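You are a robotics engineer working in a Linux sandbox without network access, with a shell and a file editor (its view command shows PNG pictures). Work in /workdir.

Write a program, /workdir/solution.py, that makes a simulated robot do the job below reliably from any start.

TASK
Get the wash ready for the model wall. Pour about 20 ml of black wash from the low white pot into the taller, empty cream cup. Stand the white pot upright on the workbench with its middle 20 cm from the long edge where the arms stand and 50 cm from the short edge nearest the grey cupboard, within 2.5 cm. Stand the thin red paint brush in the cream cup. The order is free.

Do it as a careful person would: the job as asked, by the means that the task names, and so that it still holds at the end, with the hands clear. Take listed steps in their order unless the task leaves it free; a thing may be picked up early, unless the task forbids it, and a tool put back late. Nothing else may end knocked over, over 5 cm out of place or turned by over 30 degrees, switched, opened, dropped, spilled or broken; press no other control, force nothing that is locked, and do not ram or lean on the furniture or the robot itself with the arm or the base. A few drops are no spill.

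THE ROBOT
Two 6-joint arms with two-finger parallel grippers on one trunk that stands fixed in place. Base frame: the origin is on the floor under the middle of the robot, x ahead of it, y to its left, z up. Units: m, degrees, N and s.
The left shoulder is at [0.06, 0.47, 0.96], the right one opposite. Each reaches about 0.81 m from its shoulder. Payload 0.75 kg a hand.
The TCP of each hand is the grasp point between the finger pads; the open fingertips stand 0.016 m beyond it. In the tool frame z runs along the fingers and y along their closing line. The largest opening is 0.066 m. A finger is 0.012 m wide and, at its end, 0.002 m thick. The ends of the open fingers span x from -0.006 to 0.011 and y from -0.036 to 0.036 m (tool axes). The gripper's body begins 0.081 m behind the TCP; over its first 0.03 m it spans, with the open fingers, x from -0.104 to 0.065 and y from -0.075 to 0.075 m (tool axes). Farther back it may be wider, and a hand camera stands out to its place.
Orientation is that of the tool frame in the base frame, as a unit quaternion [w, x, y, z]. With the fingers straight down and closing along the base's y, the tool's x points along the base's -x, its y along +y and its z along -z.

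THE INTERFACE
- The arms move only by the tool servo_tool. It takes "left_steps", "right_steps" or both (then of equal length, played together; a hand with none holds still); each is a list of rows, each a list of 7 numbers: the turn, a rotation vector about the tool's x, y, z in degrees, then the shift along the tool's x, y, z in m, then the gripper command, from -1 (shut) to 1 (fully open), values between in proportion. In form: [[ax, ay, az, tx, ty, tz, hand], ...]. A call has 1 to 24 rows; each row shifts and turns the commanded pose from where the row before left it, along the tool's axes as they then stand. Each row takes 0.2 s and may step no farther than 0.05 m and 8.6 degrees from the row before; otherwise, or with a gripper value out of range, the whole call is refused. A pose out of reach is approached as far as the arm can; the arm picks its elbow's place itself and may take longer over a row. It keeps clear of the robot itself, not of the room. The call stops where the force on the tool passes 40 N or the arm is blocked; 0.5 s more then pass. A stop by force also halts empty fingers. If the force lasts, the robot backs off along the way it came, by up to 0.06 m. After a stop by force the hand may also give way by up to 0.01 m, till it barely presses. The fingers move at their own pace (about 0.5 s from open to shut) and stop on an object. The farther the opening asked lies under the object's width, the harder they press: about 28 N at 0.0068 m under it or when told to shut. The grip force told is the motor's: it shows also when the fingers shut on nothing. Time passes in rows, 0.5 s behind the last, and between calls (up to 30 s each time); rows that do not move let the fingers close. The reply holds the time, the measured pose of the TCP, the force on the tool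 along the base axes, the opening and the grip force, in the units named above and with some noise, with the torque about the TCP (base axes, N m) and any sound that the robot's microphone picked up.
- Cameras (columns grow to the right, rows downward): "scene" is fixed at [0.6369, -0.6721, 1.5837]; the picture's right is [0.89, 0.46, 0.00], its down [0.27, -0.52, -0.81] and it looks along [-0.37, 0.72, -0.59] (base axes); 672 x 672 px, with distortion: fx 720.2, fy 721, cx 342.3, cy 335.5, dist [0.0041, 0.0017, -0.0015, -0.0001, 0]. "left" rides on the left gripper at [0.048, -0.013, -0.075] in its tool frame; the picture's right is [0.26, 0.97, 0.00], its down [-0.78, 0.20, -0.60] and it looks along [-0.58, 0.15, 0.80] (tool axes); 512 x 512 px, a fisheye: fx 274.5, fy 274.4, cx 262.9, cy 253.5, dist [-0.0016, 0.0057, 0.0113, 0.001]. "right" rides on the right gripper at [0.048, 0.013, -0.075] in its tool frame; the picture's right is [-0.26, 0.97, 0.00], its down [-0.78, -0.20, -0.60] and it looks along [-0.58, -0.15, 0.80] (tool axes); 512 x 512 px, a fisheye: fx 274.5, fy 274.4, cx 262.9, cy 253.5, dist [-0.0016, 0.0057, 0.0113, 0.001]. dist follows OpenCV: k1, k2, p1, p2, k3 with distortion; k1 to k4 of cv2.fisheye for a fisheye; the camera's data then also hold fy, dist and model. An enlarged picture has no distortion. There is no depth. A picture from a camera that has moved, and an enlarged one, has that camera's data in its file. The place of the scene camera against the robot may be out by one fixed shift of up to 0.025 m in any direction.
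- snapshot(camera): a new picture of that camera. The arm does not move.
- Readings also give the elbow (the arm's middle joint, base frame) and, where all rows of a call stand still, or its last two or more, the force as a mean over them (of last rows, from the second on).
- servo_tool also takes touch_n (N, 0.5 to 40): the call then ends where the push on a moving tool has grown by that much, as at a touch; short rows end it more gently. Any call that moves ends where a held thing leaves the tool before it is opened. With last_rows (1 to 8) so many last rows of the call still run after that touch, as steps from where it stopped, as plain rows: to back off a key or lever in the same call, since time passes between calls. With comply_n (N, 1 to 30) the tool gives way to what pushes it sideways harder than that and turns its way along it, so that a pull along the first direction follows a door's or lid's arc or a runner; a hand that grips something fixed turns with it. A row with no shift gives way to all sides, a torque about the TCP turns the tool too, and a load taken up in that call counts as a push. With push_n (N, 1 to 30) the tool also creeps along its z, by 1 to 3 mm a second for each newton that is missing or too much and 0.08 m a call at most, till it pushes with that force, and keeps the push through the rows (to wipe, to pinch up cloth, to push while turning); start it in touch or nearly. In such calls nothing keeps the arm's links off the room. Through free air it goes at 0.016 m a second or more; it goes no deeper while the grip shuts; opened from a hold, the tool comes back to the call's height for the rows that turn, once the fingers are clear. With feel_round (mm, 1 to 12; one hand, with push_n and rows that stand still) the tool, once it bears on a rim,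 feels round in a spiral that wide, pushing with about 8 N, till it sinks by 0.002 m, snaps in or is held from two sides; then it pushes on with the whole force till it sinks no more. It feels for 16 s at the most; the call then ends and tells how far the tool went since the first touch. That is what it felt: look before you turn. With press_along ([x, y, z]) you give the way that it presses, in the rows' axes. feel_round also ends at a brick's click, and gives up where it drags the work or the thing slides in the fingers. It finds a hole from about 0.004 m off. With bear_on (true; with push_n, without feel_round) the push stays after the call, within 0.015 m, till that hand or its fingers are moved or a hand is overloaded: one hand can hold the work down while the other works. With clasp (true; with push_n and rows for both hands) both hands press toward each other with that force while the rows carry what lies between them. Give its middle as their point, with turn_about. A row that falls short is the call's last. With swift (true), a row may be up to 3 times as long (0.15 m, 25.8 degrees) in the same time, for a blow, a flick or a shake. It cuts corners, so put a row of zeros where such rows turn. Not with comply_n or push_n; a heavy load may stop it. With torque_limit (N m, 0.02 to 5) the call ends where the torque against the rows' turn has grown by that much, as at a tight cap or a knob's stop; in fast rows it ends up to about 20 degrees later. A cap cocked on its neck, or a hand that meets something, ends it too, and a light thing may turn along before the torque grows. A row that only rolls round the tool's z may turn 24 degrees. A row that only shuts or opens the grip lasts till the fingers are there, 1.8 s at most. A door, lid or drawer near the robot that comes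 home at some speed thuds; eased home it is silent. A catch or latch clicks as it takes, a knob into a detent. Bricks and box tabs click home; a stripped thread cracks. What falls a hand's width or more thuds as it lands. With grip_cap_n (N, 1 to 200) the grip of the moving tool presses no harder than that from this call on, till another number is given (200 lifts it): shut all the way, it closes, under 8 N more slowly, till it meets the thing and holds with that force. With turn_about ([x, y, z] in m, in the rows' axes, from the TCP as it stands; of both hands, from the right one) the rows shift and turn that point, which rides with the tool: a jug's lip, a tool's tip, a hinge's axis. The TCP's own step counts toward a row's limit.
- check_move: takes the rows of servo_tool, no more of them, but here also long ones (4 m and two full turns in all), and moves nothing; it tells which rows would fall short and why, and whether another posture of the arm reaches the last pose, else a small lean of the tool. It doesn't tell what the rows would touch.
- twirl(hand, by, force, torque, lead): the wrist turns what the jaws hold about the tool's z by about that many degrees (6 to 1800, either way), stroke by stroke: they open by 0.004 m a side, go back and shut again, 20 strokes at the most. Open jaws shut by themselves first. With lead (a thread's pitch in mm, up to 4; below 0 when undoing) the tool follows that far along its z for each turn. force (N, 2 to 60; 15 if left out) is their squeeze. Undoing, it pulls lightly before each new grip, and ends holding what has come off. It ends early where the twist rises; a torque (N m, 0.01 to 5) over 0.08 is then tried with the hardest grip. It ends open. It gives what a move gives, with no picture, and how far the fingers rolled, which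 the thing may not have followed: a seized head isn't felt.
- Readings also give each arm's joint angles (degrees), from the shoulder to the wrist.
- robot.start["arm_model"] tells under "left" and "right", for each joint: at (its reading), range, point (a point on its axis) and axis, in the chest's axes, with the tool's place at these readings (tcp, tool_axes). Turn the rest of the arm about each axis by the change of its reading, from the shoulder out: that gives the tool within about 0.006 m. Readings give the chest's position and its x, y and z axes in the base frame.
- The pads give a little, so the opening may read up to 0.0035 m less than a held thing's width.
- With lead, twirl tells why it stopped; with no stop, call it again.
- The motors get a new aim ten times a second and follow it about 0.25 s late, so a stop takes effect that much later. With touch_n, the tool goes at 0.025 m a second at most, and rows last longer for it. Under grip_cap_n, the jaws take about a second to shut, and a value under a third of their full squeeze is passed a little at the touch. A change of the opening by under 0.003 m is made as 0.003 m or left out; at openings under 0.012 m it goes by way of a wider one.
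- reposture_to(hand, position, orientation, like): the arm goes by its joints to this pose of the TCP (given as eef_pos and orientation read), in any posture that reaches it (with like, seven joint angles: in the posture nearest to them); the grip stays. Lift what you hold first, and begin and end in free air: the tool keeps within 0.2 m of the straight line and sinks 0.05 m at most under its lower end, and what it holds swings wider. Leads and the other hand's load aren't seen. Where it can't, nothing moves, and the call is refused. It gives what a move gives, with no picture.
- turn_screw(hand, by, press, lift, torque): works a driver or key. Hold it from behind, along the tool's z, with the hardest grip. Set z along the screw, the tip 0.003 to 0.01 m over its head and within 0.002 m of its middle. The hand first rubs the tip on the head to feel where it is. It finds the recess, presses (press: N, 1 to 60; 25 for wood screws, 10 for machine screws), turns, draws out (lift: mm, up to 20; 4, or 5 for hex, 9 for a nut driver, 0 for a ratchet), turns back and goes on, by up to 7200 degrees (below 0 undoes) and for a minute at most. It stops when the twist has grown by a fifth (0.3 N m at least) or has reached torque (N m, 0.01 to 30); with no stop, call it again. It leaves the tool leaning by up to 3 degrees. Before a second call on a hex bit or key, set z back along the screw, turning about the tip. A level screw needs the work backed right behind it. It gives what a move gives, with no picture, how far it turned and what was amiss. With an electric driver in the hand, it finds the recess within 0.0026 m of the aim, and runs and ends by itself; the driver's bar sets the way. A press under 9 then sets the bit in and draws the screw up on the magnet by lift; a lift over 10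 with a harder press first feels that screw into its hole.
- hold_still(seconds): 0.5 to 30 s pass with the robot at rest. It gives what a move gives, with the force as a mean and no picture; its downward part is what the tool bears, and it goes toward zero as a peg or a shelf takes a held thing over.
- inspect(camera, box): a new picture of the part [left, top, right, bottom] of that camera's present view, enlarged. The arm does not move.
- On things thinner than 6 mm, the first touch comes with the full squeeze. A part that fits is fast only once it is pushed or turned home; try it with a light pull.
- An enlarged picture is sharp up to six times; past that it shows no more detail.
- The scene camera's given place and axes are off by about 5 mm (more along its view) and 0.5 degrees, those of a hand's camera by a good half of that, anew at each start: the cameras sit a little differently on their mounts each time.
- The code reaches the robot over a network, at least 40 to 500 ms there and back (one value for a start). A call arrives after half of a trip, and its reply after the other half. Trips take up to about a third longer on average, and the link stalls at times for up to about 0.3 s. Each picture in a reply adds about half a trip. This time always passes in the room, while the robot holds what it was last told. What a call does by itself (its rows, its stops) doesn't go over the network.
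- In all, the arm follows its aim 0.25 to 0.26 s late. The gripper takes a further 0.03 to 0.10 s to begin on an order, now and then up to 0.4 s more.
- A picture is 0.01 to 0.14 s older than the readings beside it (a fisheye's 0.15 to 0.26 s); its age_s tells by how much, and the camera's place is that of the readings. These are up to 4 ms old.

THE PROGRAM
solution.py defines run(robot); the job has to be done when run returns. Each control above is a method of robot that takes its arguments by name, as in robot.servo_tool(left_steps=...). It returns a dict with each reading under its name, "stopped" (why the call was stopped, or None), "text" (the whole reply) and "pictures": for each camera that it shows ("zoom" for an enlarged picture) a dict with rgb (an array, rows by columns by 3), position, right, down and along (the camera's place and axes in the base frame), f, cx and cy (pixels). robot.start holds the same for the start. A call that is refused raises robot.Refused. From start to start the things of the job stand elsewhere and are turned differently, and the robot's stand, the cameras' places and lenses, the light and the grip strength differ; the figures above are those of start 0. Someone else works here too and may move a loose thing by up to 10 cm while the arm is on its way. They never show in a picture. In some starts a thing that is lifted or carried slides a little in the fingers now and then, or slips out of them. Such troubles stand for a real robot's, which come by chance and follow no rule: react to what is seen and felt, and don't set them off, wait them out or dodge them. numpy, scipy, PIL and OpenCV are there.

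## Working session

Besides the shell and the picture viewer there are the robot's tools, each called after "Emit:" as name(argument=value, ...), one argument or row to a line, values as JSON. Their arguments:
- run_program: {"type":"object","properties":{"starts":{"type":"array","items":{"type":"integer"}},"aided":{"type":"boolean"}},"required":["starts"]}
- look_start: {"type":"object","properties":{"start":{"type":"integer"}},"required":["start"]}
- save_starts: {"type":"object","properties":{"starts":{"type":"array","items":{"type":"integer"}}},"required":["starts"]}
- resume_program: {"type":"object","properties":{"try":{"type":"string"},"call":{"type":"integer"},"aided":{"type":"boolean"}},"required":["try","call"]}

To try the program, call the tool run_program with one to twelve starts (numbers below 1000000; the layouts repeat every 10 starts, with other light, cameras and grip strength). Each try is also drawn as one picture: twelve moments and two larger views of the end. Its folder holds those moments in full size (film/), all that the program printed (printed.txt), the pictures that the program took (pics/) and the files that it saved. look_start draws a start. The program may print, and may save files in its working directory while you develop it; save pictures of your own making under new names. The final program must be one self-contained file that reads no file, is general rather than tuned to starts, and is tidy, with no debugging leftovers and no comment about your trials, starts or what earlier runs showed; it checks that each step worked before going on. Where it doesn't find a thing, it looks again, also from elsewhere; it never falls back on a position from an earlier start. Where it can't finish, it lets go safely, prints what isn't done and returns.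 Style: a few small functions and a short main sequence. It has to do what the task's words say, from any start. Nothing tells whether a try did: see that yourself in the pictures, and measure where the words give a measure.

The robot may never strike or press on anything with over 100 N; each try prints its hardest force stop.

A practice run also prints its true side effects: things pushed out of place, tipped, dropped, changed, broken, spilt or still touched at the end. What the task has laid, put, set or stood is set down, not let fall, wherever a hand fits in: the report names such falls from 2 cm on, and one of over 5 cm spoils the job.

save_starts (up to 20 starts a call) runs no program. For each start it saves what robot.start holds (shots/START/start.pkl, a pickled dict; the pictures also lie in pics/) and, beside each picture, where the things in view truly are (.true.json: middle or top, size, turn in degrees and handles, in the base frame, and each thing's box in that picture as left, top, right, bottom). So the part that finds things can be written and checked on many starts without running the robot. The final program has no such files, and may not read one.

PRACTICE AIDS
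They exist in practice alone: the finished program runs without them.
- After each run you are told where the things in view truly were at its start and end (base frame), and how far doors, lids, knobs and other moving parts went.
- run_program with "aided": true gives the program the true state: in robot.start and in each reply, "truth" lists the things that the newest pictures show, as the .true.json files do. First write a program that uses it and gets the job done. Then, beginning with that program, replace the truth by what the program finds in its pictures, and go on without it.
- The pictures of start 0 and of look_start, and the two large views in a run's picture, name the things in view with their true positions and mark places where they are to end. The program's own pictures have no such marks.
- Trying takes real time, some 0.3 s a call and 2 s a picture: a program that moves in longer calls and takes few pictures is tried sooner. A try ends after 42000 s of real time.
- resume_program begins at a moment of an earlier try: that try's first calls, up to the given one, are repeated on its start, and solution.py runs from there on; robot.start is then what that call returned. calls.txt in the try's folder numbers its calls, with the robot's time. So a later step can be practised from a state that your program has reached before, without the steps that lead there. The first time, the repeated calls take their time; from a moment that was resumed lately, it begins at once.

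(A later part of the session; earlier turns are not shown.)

View /workdir/dev/v.png

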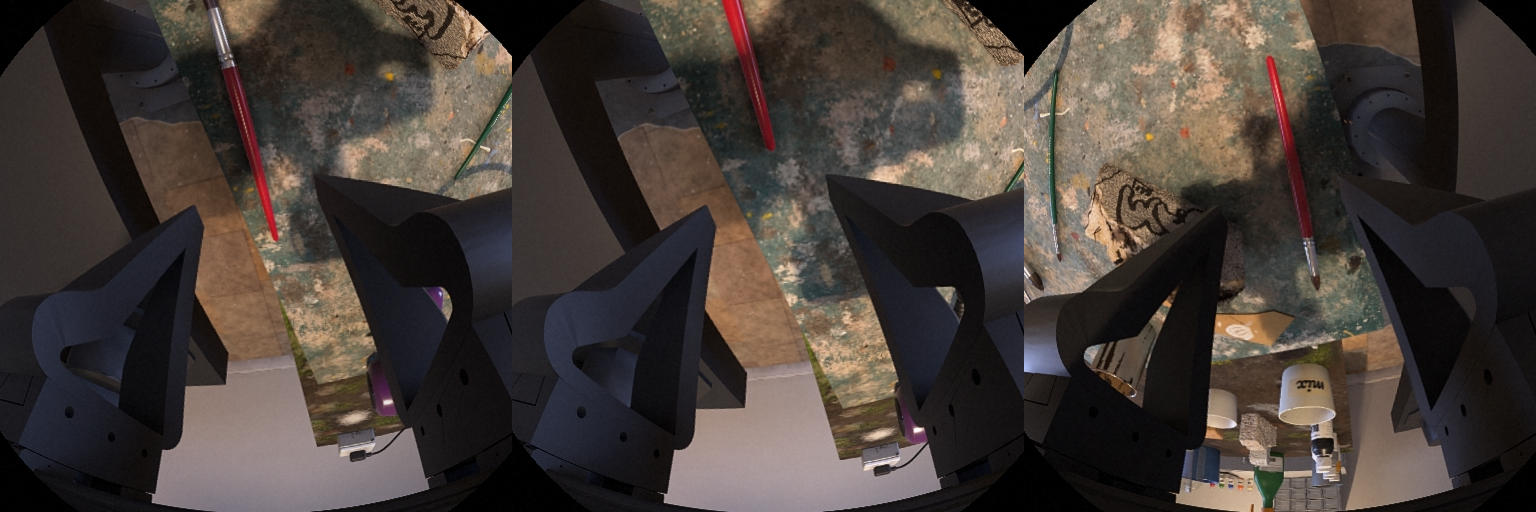

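```bash
cd /workdir && cat src/a_core.py
```

```text
"""Pour 20 ml of wash into the cream cup, stand the white pot on its spot, stand the red brush in the cup."""
import time
from collections import namedtuple
from contextlib import suppress
from itertools import chain, product

import cv2
import numpy as np
from scipy.linalg import block_diag
from scipy.ndimage import gaussian_filter1d
from scipy.optimize import brentq, least_squares
from scipy.signal import fftconvolve
from scipy.spatial import cKDTree
from scipy.spatial.transform import Rotation

BENCH_Z = 0.86
UP = np.array([0.0, 0.0, 1.0])


class Trouble(Exception):
    """A step did not work."""


# ---------------------------------------------------------------- geometry

def unit(v):
    return v / np.linalg.norm(v, axis=-1, keepdims=True)


def turn(vector):
    return cv2.Rodrigues(np.array(vector, float))[0]


def pose(position, rotation=np.eye(3)):
    return np.block([[rotation, np.reshape(position, (3, 1))], [np.zeros(3), 1.0]])


def gap(start, end):
    """Shift and turn, in base axes, that lead from one pose to another."""
    return np.r_[end[:3, 3] - start[:3, 3], Rotation.from_matrix(end[:3, :3] @ start[:3, :3].T).as_rotvec()]


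def nudged(start, step):
    """A pose shifted by step[:3] and turned by step[3:], in base axes."""
    return pose(start[:3, 3] + step[:3], turn(step[3:]) @ start[:3, :3])


def shifted(start, shift):
    return pose(start[:3, 3] + shift, start[:3, :3])


def placed(frame, points):
    return np.asarray(points) @ frame[:3, :3].T + frame[:3, 3]


def leaning(heading, tilt):
    """Axes whose z leans from upright by `tilt` toward `heading` (degrees)."""
    return Rotation.from_euler("ZY", [heading, tilt], degrees=True).as_matrix()


def pointing(heading, pitch=0.0):
    """Tool axes with the fingers raised from straight down by `pitch` toward `heading`."""
    return leaning(heading, 180.0 - pitch)


def heading_of(vector):
    return np.degrees(np.arctan2(vector[1], vector[0]))


def toward(heading):
    return leaning(heading, 0.0)[:, 0]


def plane_grid(middle, reach, step, z):
    """Points of a level square, rows along x and columns along y."""
    ticks = np.arange(-reach, reach, step)
    return np.stack(np.meshgrid(middle[0] + ticks, middle[1] + ticks, [z], indexing="ij"), -1)[:, :, 0]


# ---------------------------------------------------------------- arms

class Arm:
    """Moves one arm along checked joint paths, allowing for joint friction and for its reading errors."""

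    JOINTS = [0, 1, 3, 4, 5, 6]
    # Degrees by which the command has to lead each joint when it runs down, and when it runs up.
    LEAD = np.array([[-0.35, -1.7, -1.1, -0.3, -0.45, -0.3], [0.35, 0.0, 0.45, 0.3, 0.35, 0.3]])
    # Likely sizes of the reading errors: turn and shift by joint, shift of the arm, shift and turn of the camera.
    DOUBT = np.r_[1.0, 1.0, 1.0, 3.0, 3.0, 3.0, 0.5, 0.5, 0.5, 1.3, 1.3, 0.1, [0.003] * 3, [0.0035] * 3, [0.005] * 3]

    def __init__(self, robot, side):
        self.robot, self.side = robot, side
        model = robot.start["arm_model"][side]
        self.rest, self.limits, points, axes = (
            np.array(model[key], float)[self.JOINTS] for key in ("at", "range", "point", "axis"))
        chest = pose(robot.start["chest position"], np.transpose(robot.start["chest axes"]))
        self.points, self.axes = placed(chest, points), unit(axes) @ chest[:3, :3].T
        self.rest_pose = chest @ pose(model["tcp"], Rotation.from_matrix(np.transpose(model["tool_axes"])).as_matrix())
        self.shoulder = self.points[1]
        self.errors = np.zeros(len(self.DOUBT))
        self.lead, self.running = self.LEAD.copy(), np.zeros(6)
        self.jaws = 1.0
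        self.command = self.read(robot.start)

    def read(self, reply):
        self.joints = np.array(reply[self.side + "_joint angles"], float)[self.JOINTS]
        self.width = reply[self.side + "_width"]
        rotation = Rotation.from_quat(np.roll(reply[self.side + "_orientation"], -1))
        return pose(reply[self.side + "_eef_pos"], rotation.as_matrix())

    def chain(self, joints):
        """The tool's pose as the motors tell it, and its change for a degree of each joint."""
        rotation, origin, points, axes = np.eye(3), np.zeros(3), [], []
        for point, axis, angle in zip(self.points, self.axes, np.radians(joints - self.rest)):
            points.append(rotation @ point + origin)
            axes.append(rotation @ axis)
            rotation = rotation @ turn(axis * angle)
            origin = points[-1] - rotation @ point
        tool = pose(origin, rotation) @ self.rest_pose
        return tool, np.radians(np.c_[np.cross(axes, tool[:3, 3] - points), axes].T)

    def true_chain(self, joints):
        tool, rates = self.chain(joints)
        error = np.r_[rates[:3] @ self.errors[6:12] + self.errors[12:15], rates[3:] @ self.errors[:6]]
        return nudged(tool, error), rates

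    @property
    def tool(self):
        return self.true_chain(self.joints)[0]

    def camera_rates(self, position):
        """How each reading error shifts and turns the hand's camera in the present posture."""
        tool, rates = self.chain(self.joints)
        swing = np.cross(rates[3:].T, position - tool[:3, 3]).T
        return np.block([[swing, rates[:3], np.eye(3), tool[:3, :3], np.zeros((3, 3))],
                         [rates[3:], np.zeros((3, 12)), tool[:3, :3]]])

    def solve(self, goal, joints):
        """Joint angles near the given ones for a pose; None if out of reach or close to a singular posture."""
        low, high = self.limits.T + [[3.0], [-3.0]]
        low[2], low[4] = 13.0, 12.0
        for _ in range(30):
            tool, rates = self.true_chain(joints)
            step = np.linalg.lstsq(rates, gap(tool, goal), rcond=None)[0]
            if np.abs(step).max() < 0.02:
                return joints
            joints = np.clip(joints + step / max(1.0, np.abs(step).max() / 25), low, high)
        return None

    def plan(self, goals, speed=1.0, joints=None):
        """Joint angles, row by row, along straight lines through the goals; None if the arm can't follow."""
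        path = [self.joints if joints is None else joints]
        for goal in goals:
            start = self.true_chain(path[-1])[0]
            way = gap(start, goal)
            rows = int(max(np.linalg.norm(way[:3]) / 0.03, np.linalg.norm(way[3:]) / 0.1) / speed) + 1
            for row in range(1, rows + 1):
                path.append(self.solve(nudged(start, way * row / rows), path[-1]))
                if path[-1] is None or np.abs(path[-1] - path[-2]).max() > 30:
                    return None
        return path[1:]

    def follow(self, path, **options):
        """Run a joint path; False if the robot stopped it."""
        rows, before = [], self.joints
        for joints in path:
            self.running = np.clip(self.running + (joints - before) / 0.1, -1, 1)
            lead = self.lead[0] + (self.lead[1] - self.lead[0]) * (self.running + 1) / 2
            way = gap(self.command, self.chain(joints + lead)[0])
            parts = int(max(np.linalg.norm(way[:3]) / 0.048, np.linalg.norm(way[3:]) / 0.145)) + 1
            for _ in range(parts):
                shift, twist = way.reshape(2, 3) @ self.command[:3, :3] / parts
                rows.append([*np.degrees(twist).tolist(), *shift.tolist(), self.jaws])
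                self.command = nudged(self.command, way / parts)
            before = joints
        return all(self.send(rows[first:first + 24], **options) for first in range(0, len(rows), 24))

    def send(self, rows, **options):
        reply = self.robot.servo_tool(**{self.side + "_steps": rows}, **options)
        reached = self.read(reply)
        if reply["stopped"]:  # a stop leaves the commanded pose unknown, so it is set anew
            self.command, self.running = reached, np.zeros(6)
            with suppress(self.robot.Refused):
                self.read(self.robot.reposture_to(
                    hand=self.side, position=reply[self.side + "_eef_pos"],
                    orientation=reply[self.side + "_orientation"], like=reply[self.side + "_joint angles"]))
        return not reply["stopped"]

    def travel(self, path, exact=False):
        """Run a joint path through free air and see that the arm got there."""
        for tries_left in (3, 2, 1, 0):
            if not self.follow(path):
                # With the elbow nearly straight, the joints' friction alone can read as a force that stops the arm.
                if self.joints[2] > 60 or not tries_left:
                    raise Trouble(f"the {self.side} arm was stopped on its way")
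                path = path[np.abs(path - self.joints).max(1).argmin():]
                continue
            miss = gap(self.tool, self.true_chain(path[-1])[0])
            if np.linalg.norm(miss[:3]) > 0.03 or np.linalg.norm(miss[3:]) > 0.12:
                raise Trouble(f"the {self.side} arm fell short of its aim")
            gain = np.array([self.running == -1, self.running == 1]) * (0.8 if len(path) == 1 else 0.3)
            self.lead = np.clip(self.lead + gain * (path[-1] - self.joints), self.LEAD - 1.5, self.LEAD + 1.5)
            if not exact or (np.linalg.norm(miss[:3]) < 0.002 and np.linalg.norm(miss[3:]) < 0.009):
                break
            path = path[-1:]

    def move(self, *goals, speed=1.0, exact=False):
        path = self.plan(goals, speed)
        if path is None:
            raise Trouble(f"the {self.side} arm can't reach {goals[-1][:3, 3].round(2)}")
        self.travel(path, exact)

    def posture(self, goal):
        """Joint angles for a pose, whatever the present ones are."""
        reach = heading_of(goal[:3, 3] - self.shoulder) * self.axes[0, 2]
        found = (self.solve(goal, np.array([reach, 20, 70, 0, 80, roll], float)) for roll in (0, 120, -120))
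        return next((joints for joints in found if joints is not None), None)

    def swing(self, goal):
        """Go by the joints to a pose high over the bench."""
        end = self.posture(goal)
        if end is None:
            raise Trouble(f"the {self.side} arm can't reach {goal[:3, 3].round(2)}")
        rows = int((np.abs(end - self.joints) / [4, 4, 4, 7, 7, 7]).max()) + 2
        self.travel(list(np.linspace(self.joints, end, rows)[1:]))

    def strain(self, goals):
        """How far these poses straighten the elbow or the wrist past their easy range; infinite if out of reach."""
        first = self.posture(goals[0])
        path = first is not None and self.plan(goals, 2.0, first)
        return np.maximum([48, 15] - np.min(path, 0)[[2, 4]], 0) @ [1, 3] if path else np.inf

    def touch_down(self, height):
        """Sink till the tool, or what it holds, meets the bench about `height` below; False if it doesn't."""
        level = shifted(self.tool, -height * UP)
        for _ in range(4):
            # The joints' friction feels like a touch as they start to run, so the first millimetres go unfelt.
            self.move(shifted(level, (self.tool[2, 3] - level[2, 3] - 0.005) * UP), speed=0.08)
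            path = self.plan([shifted(level, -0.025 * UP)], 0.06)
            if path is None or self.follow(path, touch_n=4.0):
                return False
            if self.tool[2, 3] < level[2, 3] + 0.003:
                break
        return True

    def rise(self, z):
        """Go straight up to this height, drawing in as far as the arm's reach demands."""
        lift, inward = z - self.tool[2, 3], -toward(heading_of(self.tool[:3, 3] - self.shoulder))
        if lift > 0.005:
            paths = [self.plan([shifted(self.tool, lift * (UP + slant * inward))], 0.5) for slant in (0, 0.3, 0.6, 1)]
            if not any(paths):
                raise Trouble(f"the {self.side} arm can't rise")
            self.travel(max(filter(None, paths), key=lambda path: min(path[-1][2], 48.0)))

    def set_jaws(self, opening, squeeze=200.0):
        self.jaws = float(np.clip(opening / 0.033 - 1, -1, 1))
        self.send([[0.0] * 6 + [self.jaws]] * 4, grip_cap_n=squeeze)


# ---------------------------------------------------------------- cameras

class View:
    """A picture with its camera; `rates` tells how the reading errors displace that camera."""

    def __init__(self, data, camera, rates, errors):
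        self.rgb, self.camera, self.rates = data["rgb"], camera, rates
        self.focal, self.centre = np.array([data["f"], data.get("fy", data["f"])]), np.array([data["cx"], data["cy"]])
        self.dist, self.fisheye = data.get("dist", np.zeros(5)), data.get("model") == "fisheye"
        self.told = pose(data["position"], np.transpose([data["right"], data["down"], data["along"]]))
        self.correct(rates @ errors)

    def correct(self, error):
        self.error, self.pose = error, nudged(self.told, error)
        self.position = self.pose[:3, 3]

    def project(self, points):
        x, y, z = np.moveaxis((points - self.position) @ self.pose[:3, :3], -1, 0)
        k = self.dist
        if self.fisheye:
            radius = np.hypot(x, y) + 1e-12
            angle = np.arctan2(radius, z)
            scale = angle * np.polyval([*k[::-1], 1], angle ** 2) / radius
            return np.stack([x * scale, y * scale], -1) * self.focal + self.centre
        x, y = np.clip([x, y] / np.maximum(z, 1e-6), -5, 5)
        r2 = x * x + y * y
        scale = np.polyval([k[4], k[1], k[0], 1], np.minimum(r2, 1.5)) + 2 * k[2] * y + 2 * k[3] * x
        return np.stack([x * scale + k[3] * r2, y * scale + k[2] * r2], -1) * self.focal + self.centre

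    def sees(self, points):
        pixels = self.project(points)
        inside = ((pixels > 3) & (pixels < len(self.rgb) - 4)).all(-1)
        return inside & (np.linalg.norm((pixels - self.centre) / self.focal, axis=-1) < (1.1 if self.fisheye else 4))

    def colours(self, points):
        """The picture's colours at a grid of points in the room."""
        pixels = self.project(points).astype(np.float32)
        return cv2.remap(self.rgb, pixels, None, cv2.INTER_CUBIC, borderMode=cv2.BORDER_REPLICATE).astype(np.float32)


class Eyes:
    """Takes pictures, and learns the errors of arms and cameras by matching the bench top's marks between them."""

    MARK_Z = BENCH_Z + 0.001
    DOUBT = np.r_[Arm.DOUBT, Arm.DOUBT, [0.015] * 3, [0.006] * 3]

    def __init__(self, robot, left, right):
        self.robot, self.arms = robot, {"left": left, "right": right}
        self.errors = np.zeros(len(self.DOUBT))
        self.views, self.marks, self.links = [], [], []

    def view(self, data, camera):
        blocks = [arm.camera_rates(data["position"]) * (side == camera) for side, arm in self.arms.items()]
        return View(data, camera, np.hstack([*blocks, np.eye(6) * (camera == "scene")]), self.errors)

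    def look(self, camera):
        time.sleep(0.4)  # pictures are older than the readings, so the arm has to be at rest for a moment
        return self.view(self.robot.snapshot(camera=camera)["pictures"][camera], camera)

    def zoom(self, view, points):
        """An enlarged new picture of these points, from a camera that has not moved since `view`."""
        pixels = view.project(points)
        middle, half = (pixels.max(0) + pixels.min(0)) / 2, np.ptp(pixels, axis=0).max() * 0.6 + 6
        box = np.clip([*(middle - half), *(middle + half)], 0, len(view.rgb) - 1).astype(int).tolist()
        return self.view(self.robot.inspect(camera=view.camera, box=box)["pictures"]["zoom"], view.camera)

    def learn(self, view):
        self.views.append(view)
        self.marks.append(self.find_marks(view))
        for other in range(len(self.views) - 1):
            self.link(other, len(self.views) - 1)
        self.adjust()
        return view

    def find_marks(self, view):
        """Rays (camera axes) and descriptors of the marks in the picture laid flat on the bench."""
        middle, reach = ((0.55, 0.0), 0.55) if view.camera == "scene" else (view.position + 0.12 * view.pose[:3, 2], 0.3)
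        grid = plane_grid(middle, reach, 0.001, self.MARK_Z)
        shade = np.log(view.colours(grid).mean(-1) + 8)
        flat = np.clip(128 + 220 * (shade - cv2.GaussianBlur(shade, (0, 0), 12)), 0, 255).astype(np.uint8)
        spots, descriptors = cv2.SIFT_create(5000).detectAndCompute(flat, view.sees(grid).astype(np.uint8))
        points = grid[0, 0] + 0.001 * np.reshape([(spot.pt[1], spot.pt[0], 0) for spot in spots], (-1, 3))
        return (points - view.position) @ view.pose[:3, :3], descriptors

    def hits(self, index, rays):
        """Where rays meet the bench top, and how that moves with the camera's shift and turn."""
        view = self.views[index]
        rays = rays @ view.pose[:3, :3].T
        rays = rays * (self.MARK_Z - view.position[2]) / rays[:, 2:]
        slide = np.eye(3)[:2] - (rays[:, :2] / rays[:, 2:])[:, :, None] * UP
        return (view.position + rays)[:, :2], np.concatenate([slide, np.cross(rays[:, None], slide)], -1)

    def link(self, i, j):
        (rays_i, looks_i), (rays_j, looks_j) = self.marks[i], self.marks[j]
        apart = np.linalg.norm(self.views[i].position - self.views[j].position)
        if min(len(rays_i), len(rays_j)) < 20 or not (0.06 < apart < 0.35 or self.views[i].camera == "scene"):
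            return
        pairs = np.array([(best.trainIdx, best.queryIdx) for best, other in cv2.BFMatcher().knnMatch(looks_j, looks_i, 2)
                          if best.distance < 0.8 * other.distance], int).reshape(-1, 2)
        rays_i, rays_j = rays_i[pairs[:, 0]], rays_j[pairs[:, 1]]
        at_i, at_j = self.hits(i, rays_i)[0], self.hits(j, rays_j)[0]
        leeway = 0.025 if self.views[i].camera == self.views[j].camera else 0.09
        near = np.flatnonzero(np.linalg.norm(at_i - at_j, axis=1) < leeway)
        if len(near) >= 15:
            near = near[cv2.findHomography(at_i[near], at_j[near], cv2.RANSAC, 0.0015)[1].ravel() > 0]
        if len(near) >= 15:
            near = near[::len(near) // 50 + 1]
            self.links.append((i, j, rays_i[near], rays_j[near]))

    def adjust(self):
        """Shift and turn all cameras, within their likely errors, till the matched marks coincide."""
        rates = np.vstack([view.rates for view in self.views])
        play = np.kron([0.05 if view.camera == "scene" else 1.0 for view in self.views], [0.0012] * 3 + [0.005] * 3)
        prior = np.linalg.inv(rates * self.DOUBT ** 2 @ rates.T + np.diag(play ** 2))
        for slack in (0.03, 0.01, 0.003, 0.002, 0.002):
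            state = np.concatenate([view.error for view in self.views])
            matrix, slope = prior.copy(), prior @ state
            for i, j, rays_i, rays_j in self.links:
                (at_i, rates_i), (at_j, rates_j) = self.hits(i, rays_i), self.hits(j, rays_j)
                miss, both = (at_i - at_j).ravel(), np.concatenate([rates_i, -rates_j], -1).reshape(-1, 12)
                weighted = both.T / (1 + (miss / slack) ** 2) / 0.003 ** 2
                slots = np.r_[6 * i:6 * i + 6, 6 * j:6 * j + 6]
                matrix[np.ix_(slots, slots)] += weighted @ both
                slope[slots] += weighted @ miss
            state -= np.linalg.solve(matrix, slope)
            for view, error in zip(self.views, state.reshape(-1, 6)):
                view.correct(error)
        self.errors = self.DOUBT ** 2 * (rates.T @ prior @ state)
        self.arms["left"].errors, self.arms["right"].errors = self.errors[:-6].reshape(2, -1)
```

```bash
cd /workdir && cat src/b_see.py
```

```text
# ---------------------------------------------------------------- the bench

def blur(image, sigma, along_rows=0):
    return cv2.GaussianBlur(image, (0, 0), sigma, sigmaY=along_rows)


def shades(view, points):
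    return np.log(view.colours(points) + 12)


def bench_edge(views, axis, low, high):
    """Normal and offset of the straight line across a base axis that lies at the same place in most views."""
    grid, ridges = plane_grid((0.55, 0.55), 0.45, 0.0015, BENCH_Z), []
    for view in views:
        smooth = blur(shades(view, grid), *np.roll([4.0, 0.8], axis))
        across, along = np.roll(np.linalg.norm(np.gradient(smooth, axis=(0, 1)), axis=-1), axis, 0)
        crest = (across > np.roll(across, 1, axis)) & (across > np.roll(across, -1, axis))
        ridges.append(grid[crest & (across > 0.025 + 4 * along) & view.sees(grid)])
    offsets, normals = np.arange(low, high, 0.0015), [toward(90 * axis + yaw) for yaw in np.arange(-6, 6.1, 0.25)]
    votes = np.array([[np.histogram(ridge @ normal, offsets)[0] for ridge in ridges] for normal in normals], float)
    votes = np.sqrt(gaussian_filter1d(votes, 1.0)).sum(1)
    votes -= gaussian_filter1d(votes, 8.0)
    best, place = np.unravel_index(votes.argmax(), votes.shape)
    return normals[best][:2], offsets[place:place + 2].mean()


def find_spot(views):
    """The place for the pot: 20 cm from the edge at the arms, 50 cm from the edge at the cupboard on their left."""
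    (ahead, front), (leftward, end) = bench_edge(views, 0, 0.15, 0.5), bench_edge(views, 1, 0.4, 0.95)
    if abs(ahead @ leftward) > 0.04:
        raise Trouble("the bench's edges were not found")
    return np.r_[np.linalg.solve([ahead, leftward], [front + 0.20, end - 0.50]), BENCH_Z]


def find_clutter(views):
    """Points that fill what stands on the bench, up to the height at which the views agree on its texture."""
    floor, heights, agreement = plane_grid((0.56, 0.16), 0.32, 0.002, BENCH_Z), np.arange(0, 0.125, 0.005), []
    for height in heights:
        textures = []
        for view in views:
            shade = shades(view, floor + height * UP).mean(-1)
            shade = blur(shade, 0.7) - blur(shade, 2.5)
            textures.append(shade / np.sqrt(blur(shade ** 2, 2.5) + 1e-4) * view.sees(floor + height * UP))
        agreement.append(blur(np.sum(textures, 0) ** 2 - np.sum(np.square(textures), 0), 2.5))
    sure = np.max(agreement, 0) > np.maximum(agreement[0], 0) + 12
    tops = heights[cv2.medianBlur((np.argmax(agreement, 0) * sure).astype(np.uint8), 7)]
    return np.vstack([floor[tops >= height][::2] + height * UP for height in heights[4:]])


# ---------------------------------------------------------------- pot and cup

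CLEAR_EDGE = 4.0  # change of colour in 0.2 mm from which an edge counts in full


def edge_planes(view, points, reach, lighter):
    """Normals of the planes through the camera that graze the edges near some points' outline, and their clearness.

    With `lighter`, edges count for more where the inside of the outline is the lighter side."""
    rays = points - view.position
    middle = rays.mean(0)
    axes = np.linalg.svd([middle])[2][1:]
    flat = rays @ axes.T * (middle @ middle / (rays @ middle))[:, None]
    hull = cv2.convexHull(flat.astype(np.float32))[:, 0]
    length = np.cumsum(np.linalg.norm(hull - np.roll(hull, 1, 0), axis=1))
    spots = np.transpose([np.interp(np.arange(90) / 90, length / length[-1], side, period=1) for side in hull.T])
    along = unit(np.roll(spots, -1, 0) - np.roll(spots, 1, 0))
    offsets = np.arange(-reach, reach, 0.0002)
    probes = middle + (spots[:, None] + offsets[:, None] * (along[:, None, ::-1] * [1, -1])) @ axes
    change = np.gradient(blur(view.colours(view.position + probes), 1.5, 0.7), axis=1)
    strength = np.linalg.norm(change, axis=-1) - lighter * change.mean(-1)
    found = np.arange(90), (strength * (1 - 0.5 * (offsets / reach) ** 2)).argmax(1)
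    normals, seen = unit(np.cross(probes[found], along @ axes)), view.sees(view.position + probes[found])
    return (normals * -np.sign(normals @ middle)[:, None])[seen], np.minimum(strength[found] / CLEAR_EDGE, 1.0)[seen]


class Vessel:
    """A thin-walled pot that widens upward; its frame sits in the middle of its underside."""

    WALL, FLOOR = 0.002, 0.002

    def __init__(self, name, foot, rim, height):
        self.name, self.foot, self.rim, self.height = name, foot, rim, height
        self.shape = np.vstack([self.ring(0.001), self.ring(height)])
        self.mouth = self.ring(height, self.WALL / 2)

    def radius(self, height):
        return self.foot + (self.rim - self.foot) * height / self.height

    def ring(self, height, inset=0.0):
        angles = np.radians(np.arange(0, 360, 5))
        return (self.radius(height) - inset) * np.c_[np.cos(angles), np.sin(angles), 0 * angles] + height * UP

    def fit(self, views, frame, doubt=(0.01, 0.01, 0.001, 0, 0, 0), reaches=(0.004, 0.003, 0.003)):
        """The frame, within `doubt` of the given one, whose outline fits the views, and the share that fits."""
        outlines = [self.shape, self.mouth] if any(doubt[3:]) else [self.shape]  # the mouth tells the tilt
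        step = np.zeros(6)
        for reach in reaches:
            guess = nudged(frame, step * doubt)
            planes = [(view.position, shape, *edge_planes(view, placed(guess, shape), reach, shape is self.shape))
                      for view, shape in product(views, outlines)]

            def misses(trial):
                moved = nudged(frame, trial * doubt)
                return np.concatenate([((placed(moved, shape) - eye) @ normals.T).max(0) / 0.001
                                       for eye, shape, normals, _ in planes])

            step = least_squares(lambda trial: np.r_[np.arcsinh(3 * misses(trial)) / 3, trial], step).x
        clearness = np.concatenate([plane[-1] for plane in planes])
        return nudged(frame, step * doubt), clearness @ (np.abs(misses(step)) < 0.7) / (90 * len(planes))

    def rim_scores(self, view, grid):
        """How well the edges round each point of a grid at the rim's height follow the rim's circle."""
        down, right = np.gradient(blur(shades(view, grid).mean(-1), 1.0))
        doubled = (down + 1j * right) ** 2 / (down ** 2 + right ** 2 + 0.0004) * view.sees(grid)
        spokes = np.arange(-40, 41)[:, None] + 1j * np.arange(-40, 41)
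        band = np.exp(-(np.abs(spokes) - 1000 * self.rim + 0.5) ** 2 / 2)
        return fftconvolve(doubled, band / band.sum() * np.exp(-2j * np.angle(spokes)), "same").real

    def find(self, views, middle, reach):
        """The vessel's frame, standing within reach of `middle`, and the share of its outline that is seen there."""
        grid = plane_grid(middle, reach + 0.04, 0.001, BENCH_Z + self.height)
        scores = sum(self.rim_scores(view, grid) for view in views)
        peaks = scores == cv2.dilate(scores, np.ones((25, 25)))
        likely = [np.r_[middle[:2], grid[0, 0, 2]], *grid[peaks][np.argsort(-scores[peaks])[:4]]]
        return max((self.fit(views, pose(rim - self.height * UP)) for rim in likely), key=lambda fit: fit[1])

    def find_held(self, view, expected):
        """Like `find`, for a vessel that may have slid or swung between the fingers."""
        fits = []
        for down, tilt, ahead in product((0, 0.007, -0.007, 0.014, -0.014), (0, 10, -10, 22, -22), (0, 0.008, -0.008)):
            guess = expected @ pose([ahead, 0, self.height - down], leaning(0, tilt)) @ pose(-self.height * UP)
            fits.append(self.fit([view], guess, (0.004, 0.004, 0.004, 0.1, 0.1, 0), (0.004, 0.003, 0.002, 0.002)))
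            if fits[-1][1] > 0.87:
                break
        return max(fits, key=lambda fit: fit[1])

    def content(self, view, frame):
        """Millilitres in the standing vessel, from the height at which its far wall turns dark."""
        heights = np.arange(-0.002, 0.036, 0.0001)
        wall = np.array([self.ring(height, self.WALL) for height in heights])
        rays = placed(np.linalg.inv(frame), view.position) - wall[0]
        way_out = wall[0] + rays * (self.height - heights[0]) / rays[:, 2:]
        far = np.sort(np.argsort(np.linalg.norm(way_out[:, :2], axis=1))[:22])
        light = blur(shades(view, placed(frame, wall[:, far])).mean(-1), 0.01, 3.0)
        if np.median(light[-80:]) - np.median(light[:40]) < 0.5:
            return 0.0
        # Drops cling above the level and glints lie below it: the edge is the one with the darkest wall under it.
        under = np.cumsum(light, 0) / np.arange(1, len(light) + 1)[:, None]
        edge = np.gradient(np.maximum(light, under + 0.05), axis=0) * np.exp(5 * (under.min(0) - under))
        return self.volume(np.percentile(heights[40 + edge[40:].argmax(0)], [25, 50, 75]).mean())

    def volume(self, level, tilt=0.0):
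        """Millilitres under a surface that meets the lower side of the tilted wall at `level`."""
        heights = np.linspace(self.FLOOR, level, 200)
        radii = self.radius(heights) - self.WALL
        dry = np.clip((radii[-1] - (level - heights) / np.tan(np.radians(tilt + 1e-6))) / radii, -1, 1)
        return 1e6 * (level - self.FLOOR) * np.mean(radii ** 2 * (np.arccos(dry) - dry * np.sqrt(1 - dry ** 2)))

    def tilt_for(self, kept):
        """The tilt at which the vessel just keeps so many millilitres."""
        return brentq(lambda tilt: self.volume(self.height, tilt) - max(kept, 0.5), 0.0, 89.0)


POT, CUP = Vessel("white pot", 0.0276, 0.0317, 0.045), Vessel("cream cup", 0.0298, 0.034, 0.060)


# ---------------------------------------------------------------- the brush

Brush = namedtuple("Brush", "tip along handle")  # the bristles' tip, the way from there up the handle, the handle's length
BRUSH_HEAD, BRUSH_HANDLE, BRUSH_Z = 0.056, 0.1235, BENCH_Z + 0.007


def is_red(view, points):
    red, green, blue = np.moveaxis(shades(view, points), -1, 0)
    return (red - np.maximum(green, blue) - 0.7 * np.abs(green - blue) > 0.4) & view.sees(points)


def find_brush(view, grid, handle_side=np.zeros(3)):
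    """The brush whose thin red handle lies in the plane of a millimetre grid; None if none is seen."""
    red = cv2.morphologyEx(is_red(view, grid).astype(np.uint8), cv2.MORPH_CLOSE, np.ones((5, 5)))
    _, labels, stats, _ = cv2.connectedComponentsWithStats(red)
    for label in np.argsort(-stats[:, 4])[1:8]:
        points = grid[labels == label]
        for _ in range(3):  # take in the pieces that a finger or a highlight cuts off
            middle = points.mean(0)
            along = np.linalg.eigh((points - middle).T @ (points - middle))[1][:, 2]
            offsets = grid[red > 0] - middle
            in_line = (np.linalg.norm(np.cross(offsets, along), axis=1) < 0.006) & (np.abs(offsets @ along) < 0.078)
            points = grid[red > 0][in_line | (labels[red > 0] == label)]
        places, breadth = (points - middle) @ along, np.linalg.norm(np.cross(points - middle, along), axis=1)
        if len(points) < 450 or not 0.1 < np.ptp(places) < 0.15 or np.percentile(breadth, 95) > 0.007:
            continue
        ends = middle + np.percentile(places, [0.5, 99.5])[:, None] * along
        beyond = shades(view, ends[:, None] + np.outer([-1, 1], np.linspace(0.035, 0.05, 8))[..., None] * along)
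        # The handle is thicker toward the bristles, and these are dark.
        taper = np.mean(places ** 3) / places.std() ** 3
        flipped = int(5 * taper + beyond[1].mean() - beyond[0].mean() + 10 * along @ handle_side < 0)
        along = -along if flipped else along
        return Brush(ends[flipped] - BRUSH_HEAD * along, along, np.linalg.norm(ends[1] - ends[0]))
    return None


def brush_stands(views, cup):
    """Whether all the views show the red handle rising from the cup's floor over its rim."""
    ways = np.array([leaning(*angles)[:, 2] for angles in product(range(0, 360, 2), range(20, 52, 2))])
    rests = cup + CUP.height * UP + (CUP.rim - 0.007) * unit(ways * [1, 1, 0])
    lines = rests[:, None] + np.linspace(0.0, 0.08, 40)[:, None] * ways[:, None]
    return np.min([is_red(view, lines).mean(1) for view in views], 0).max() > 0.6
```

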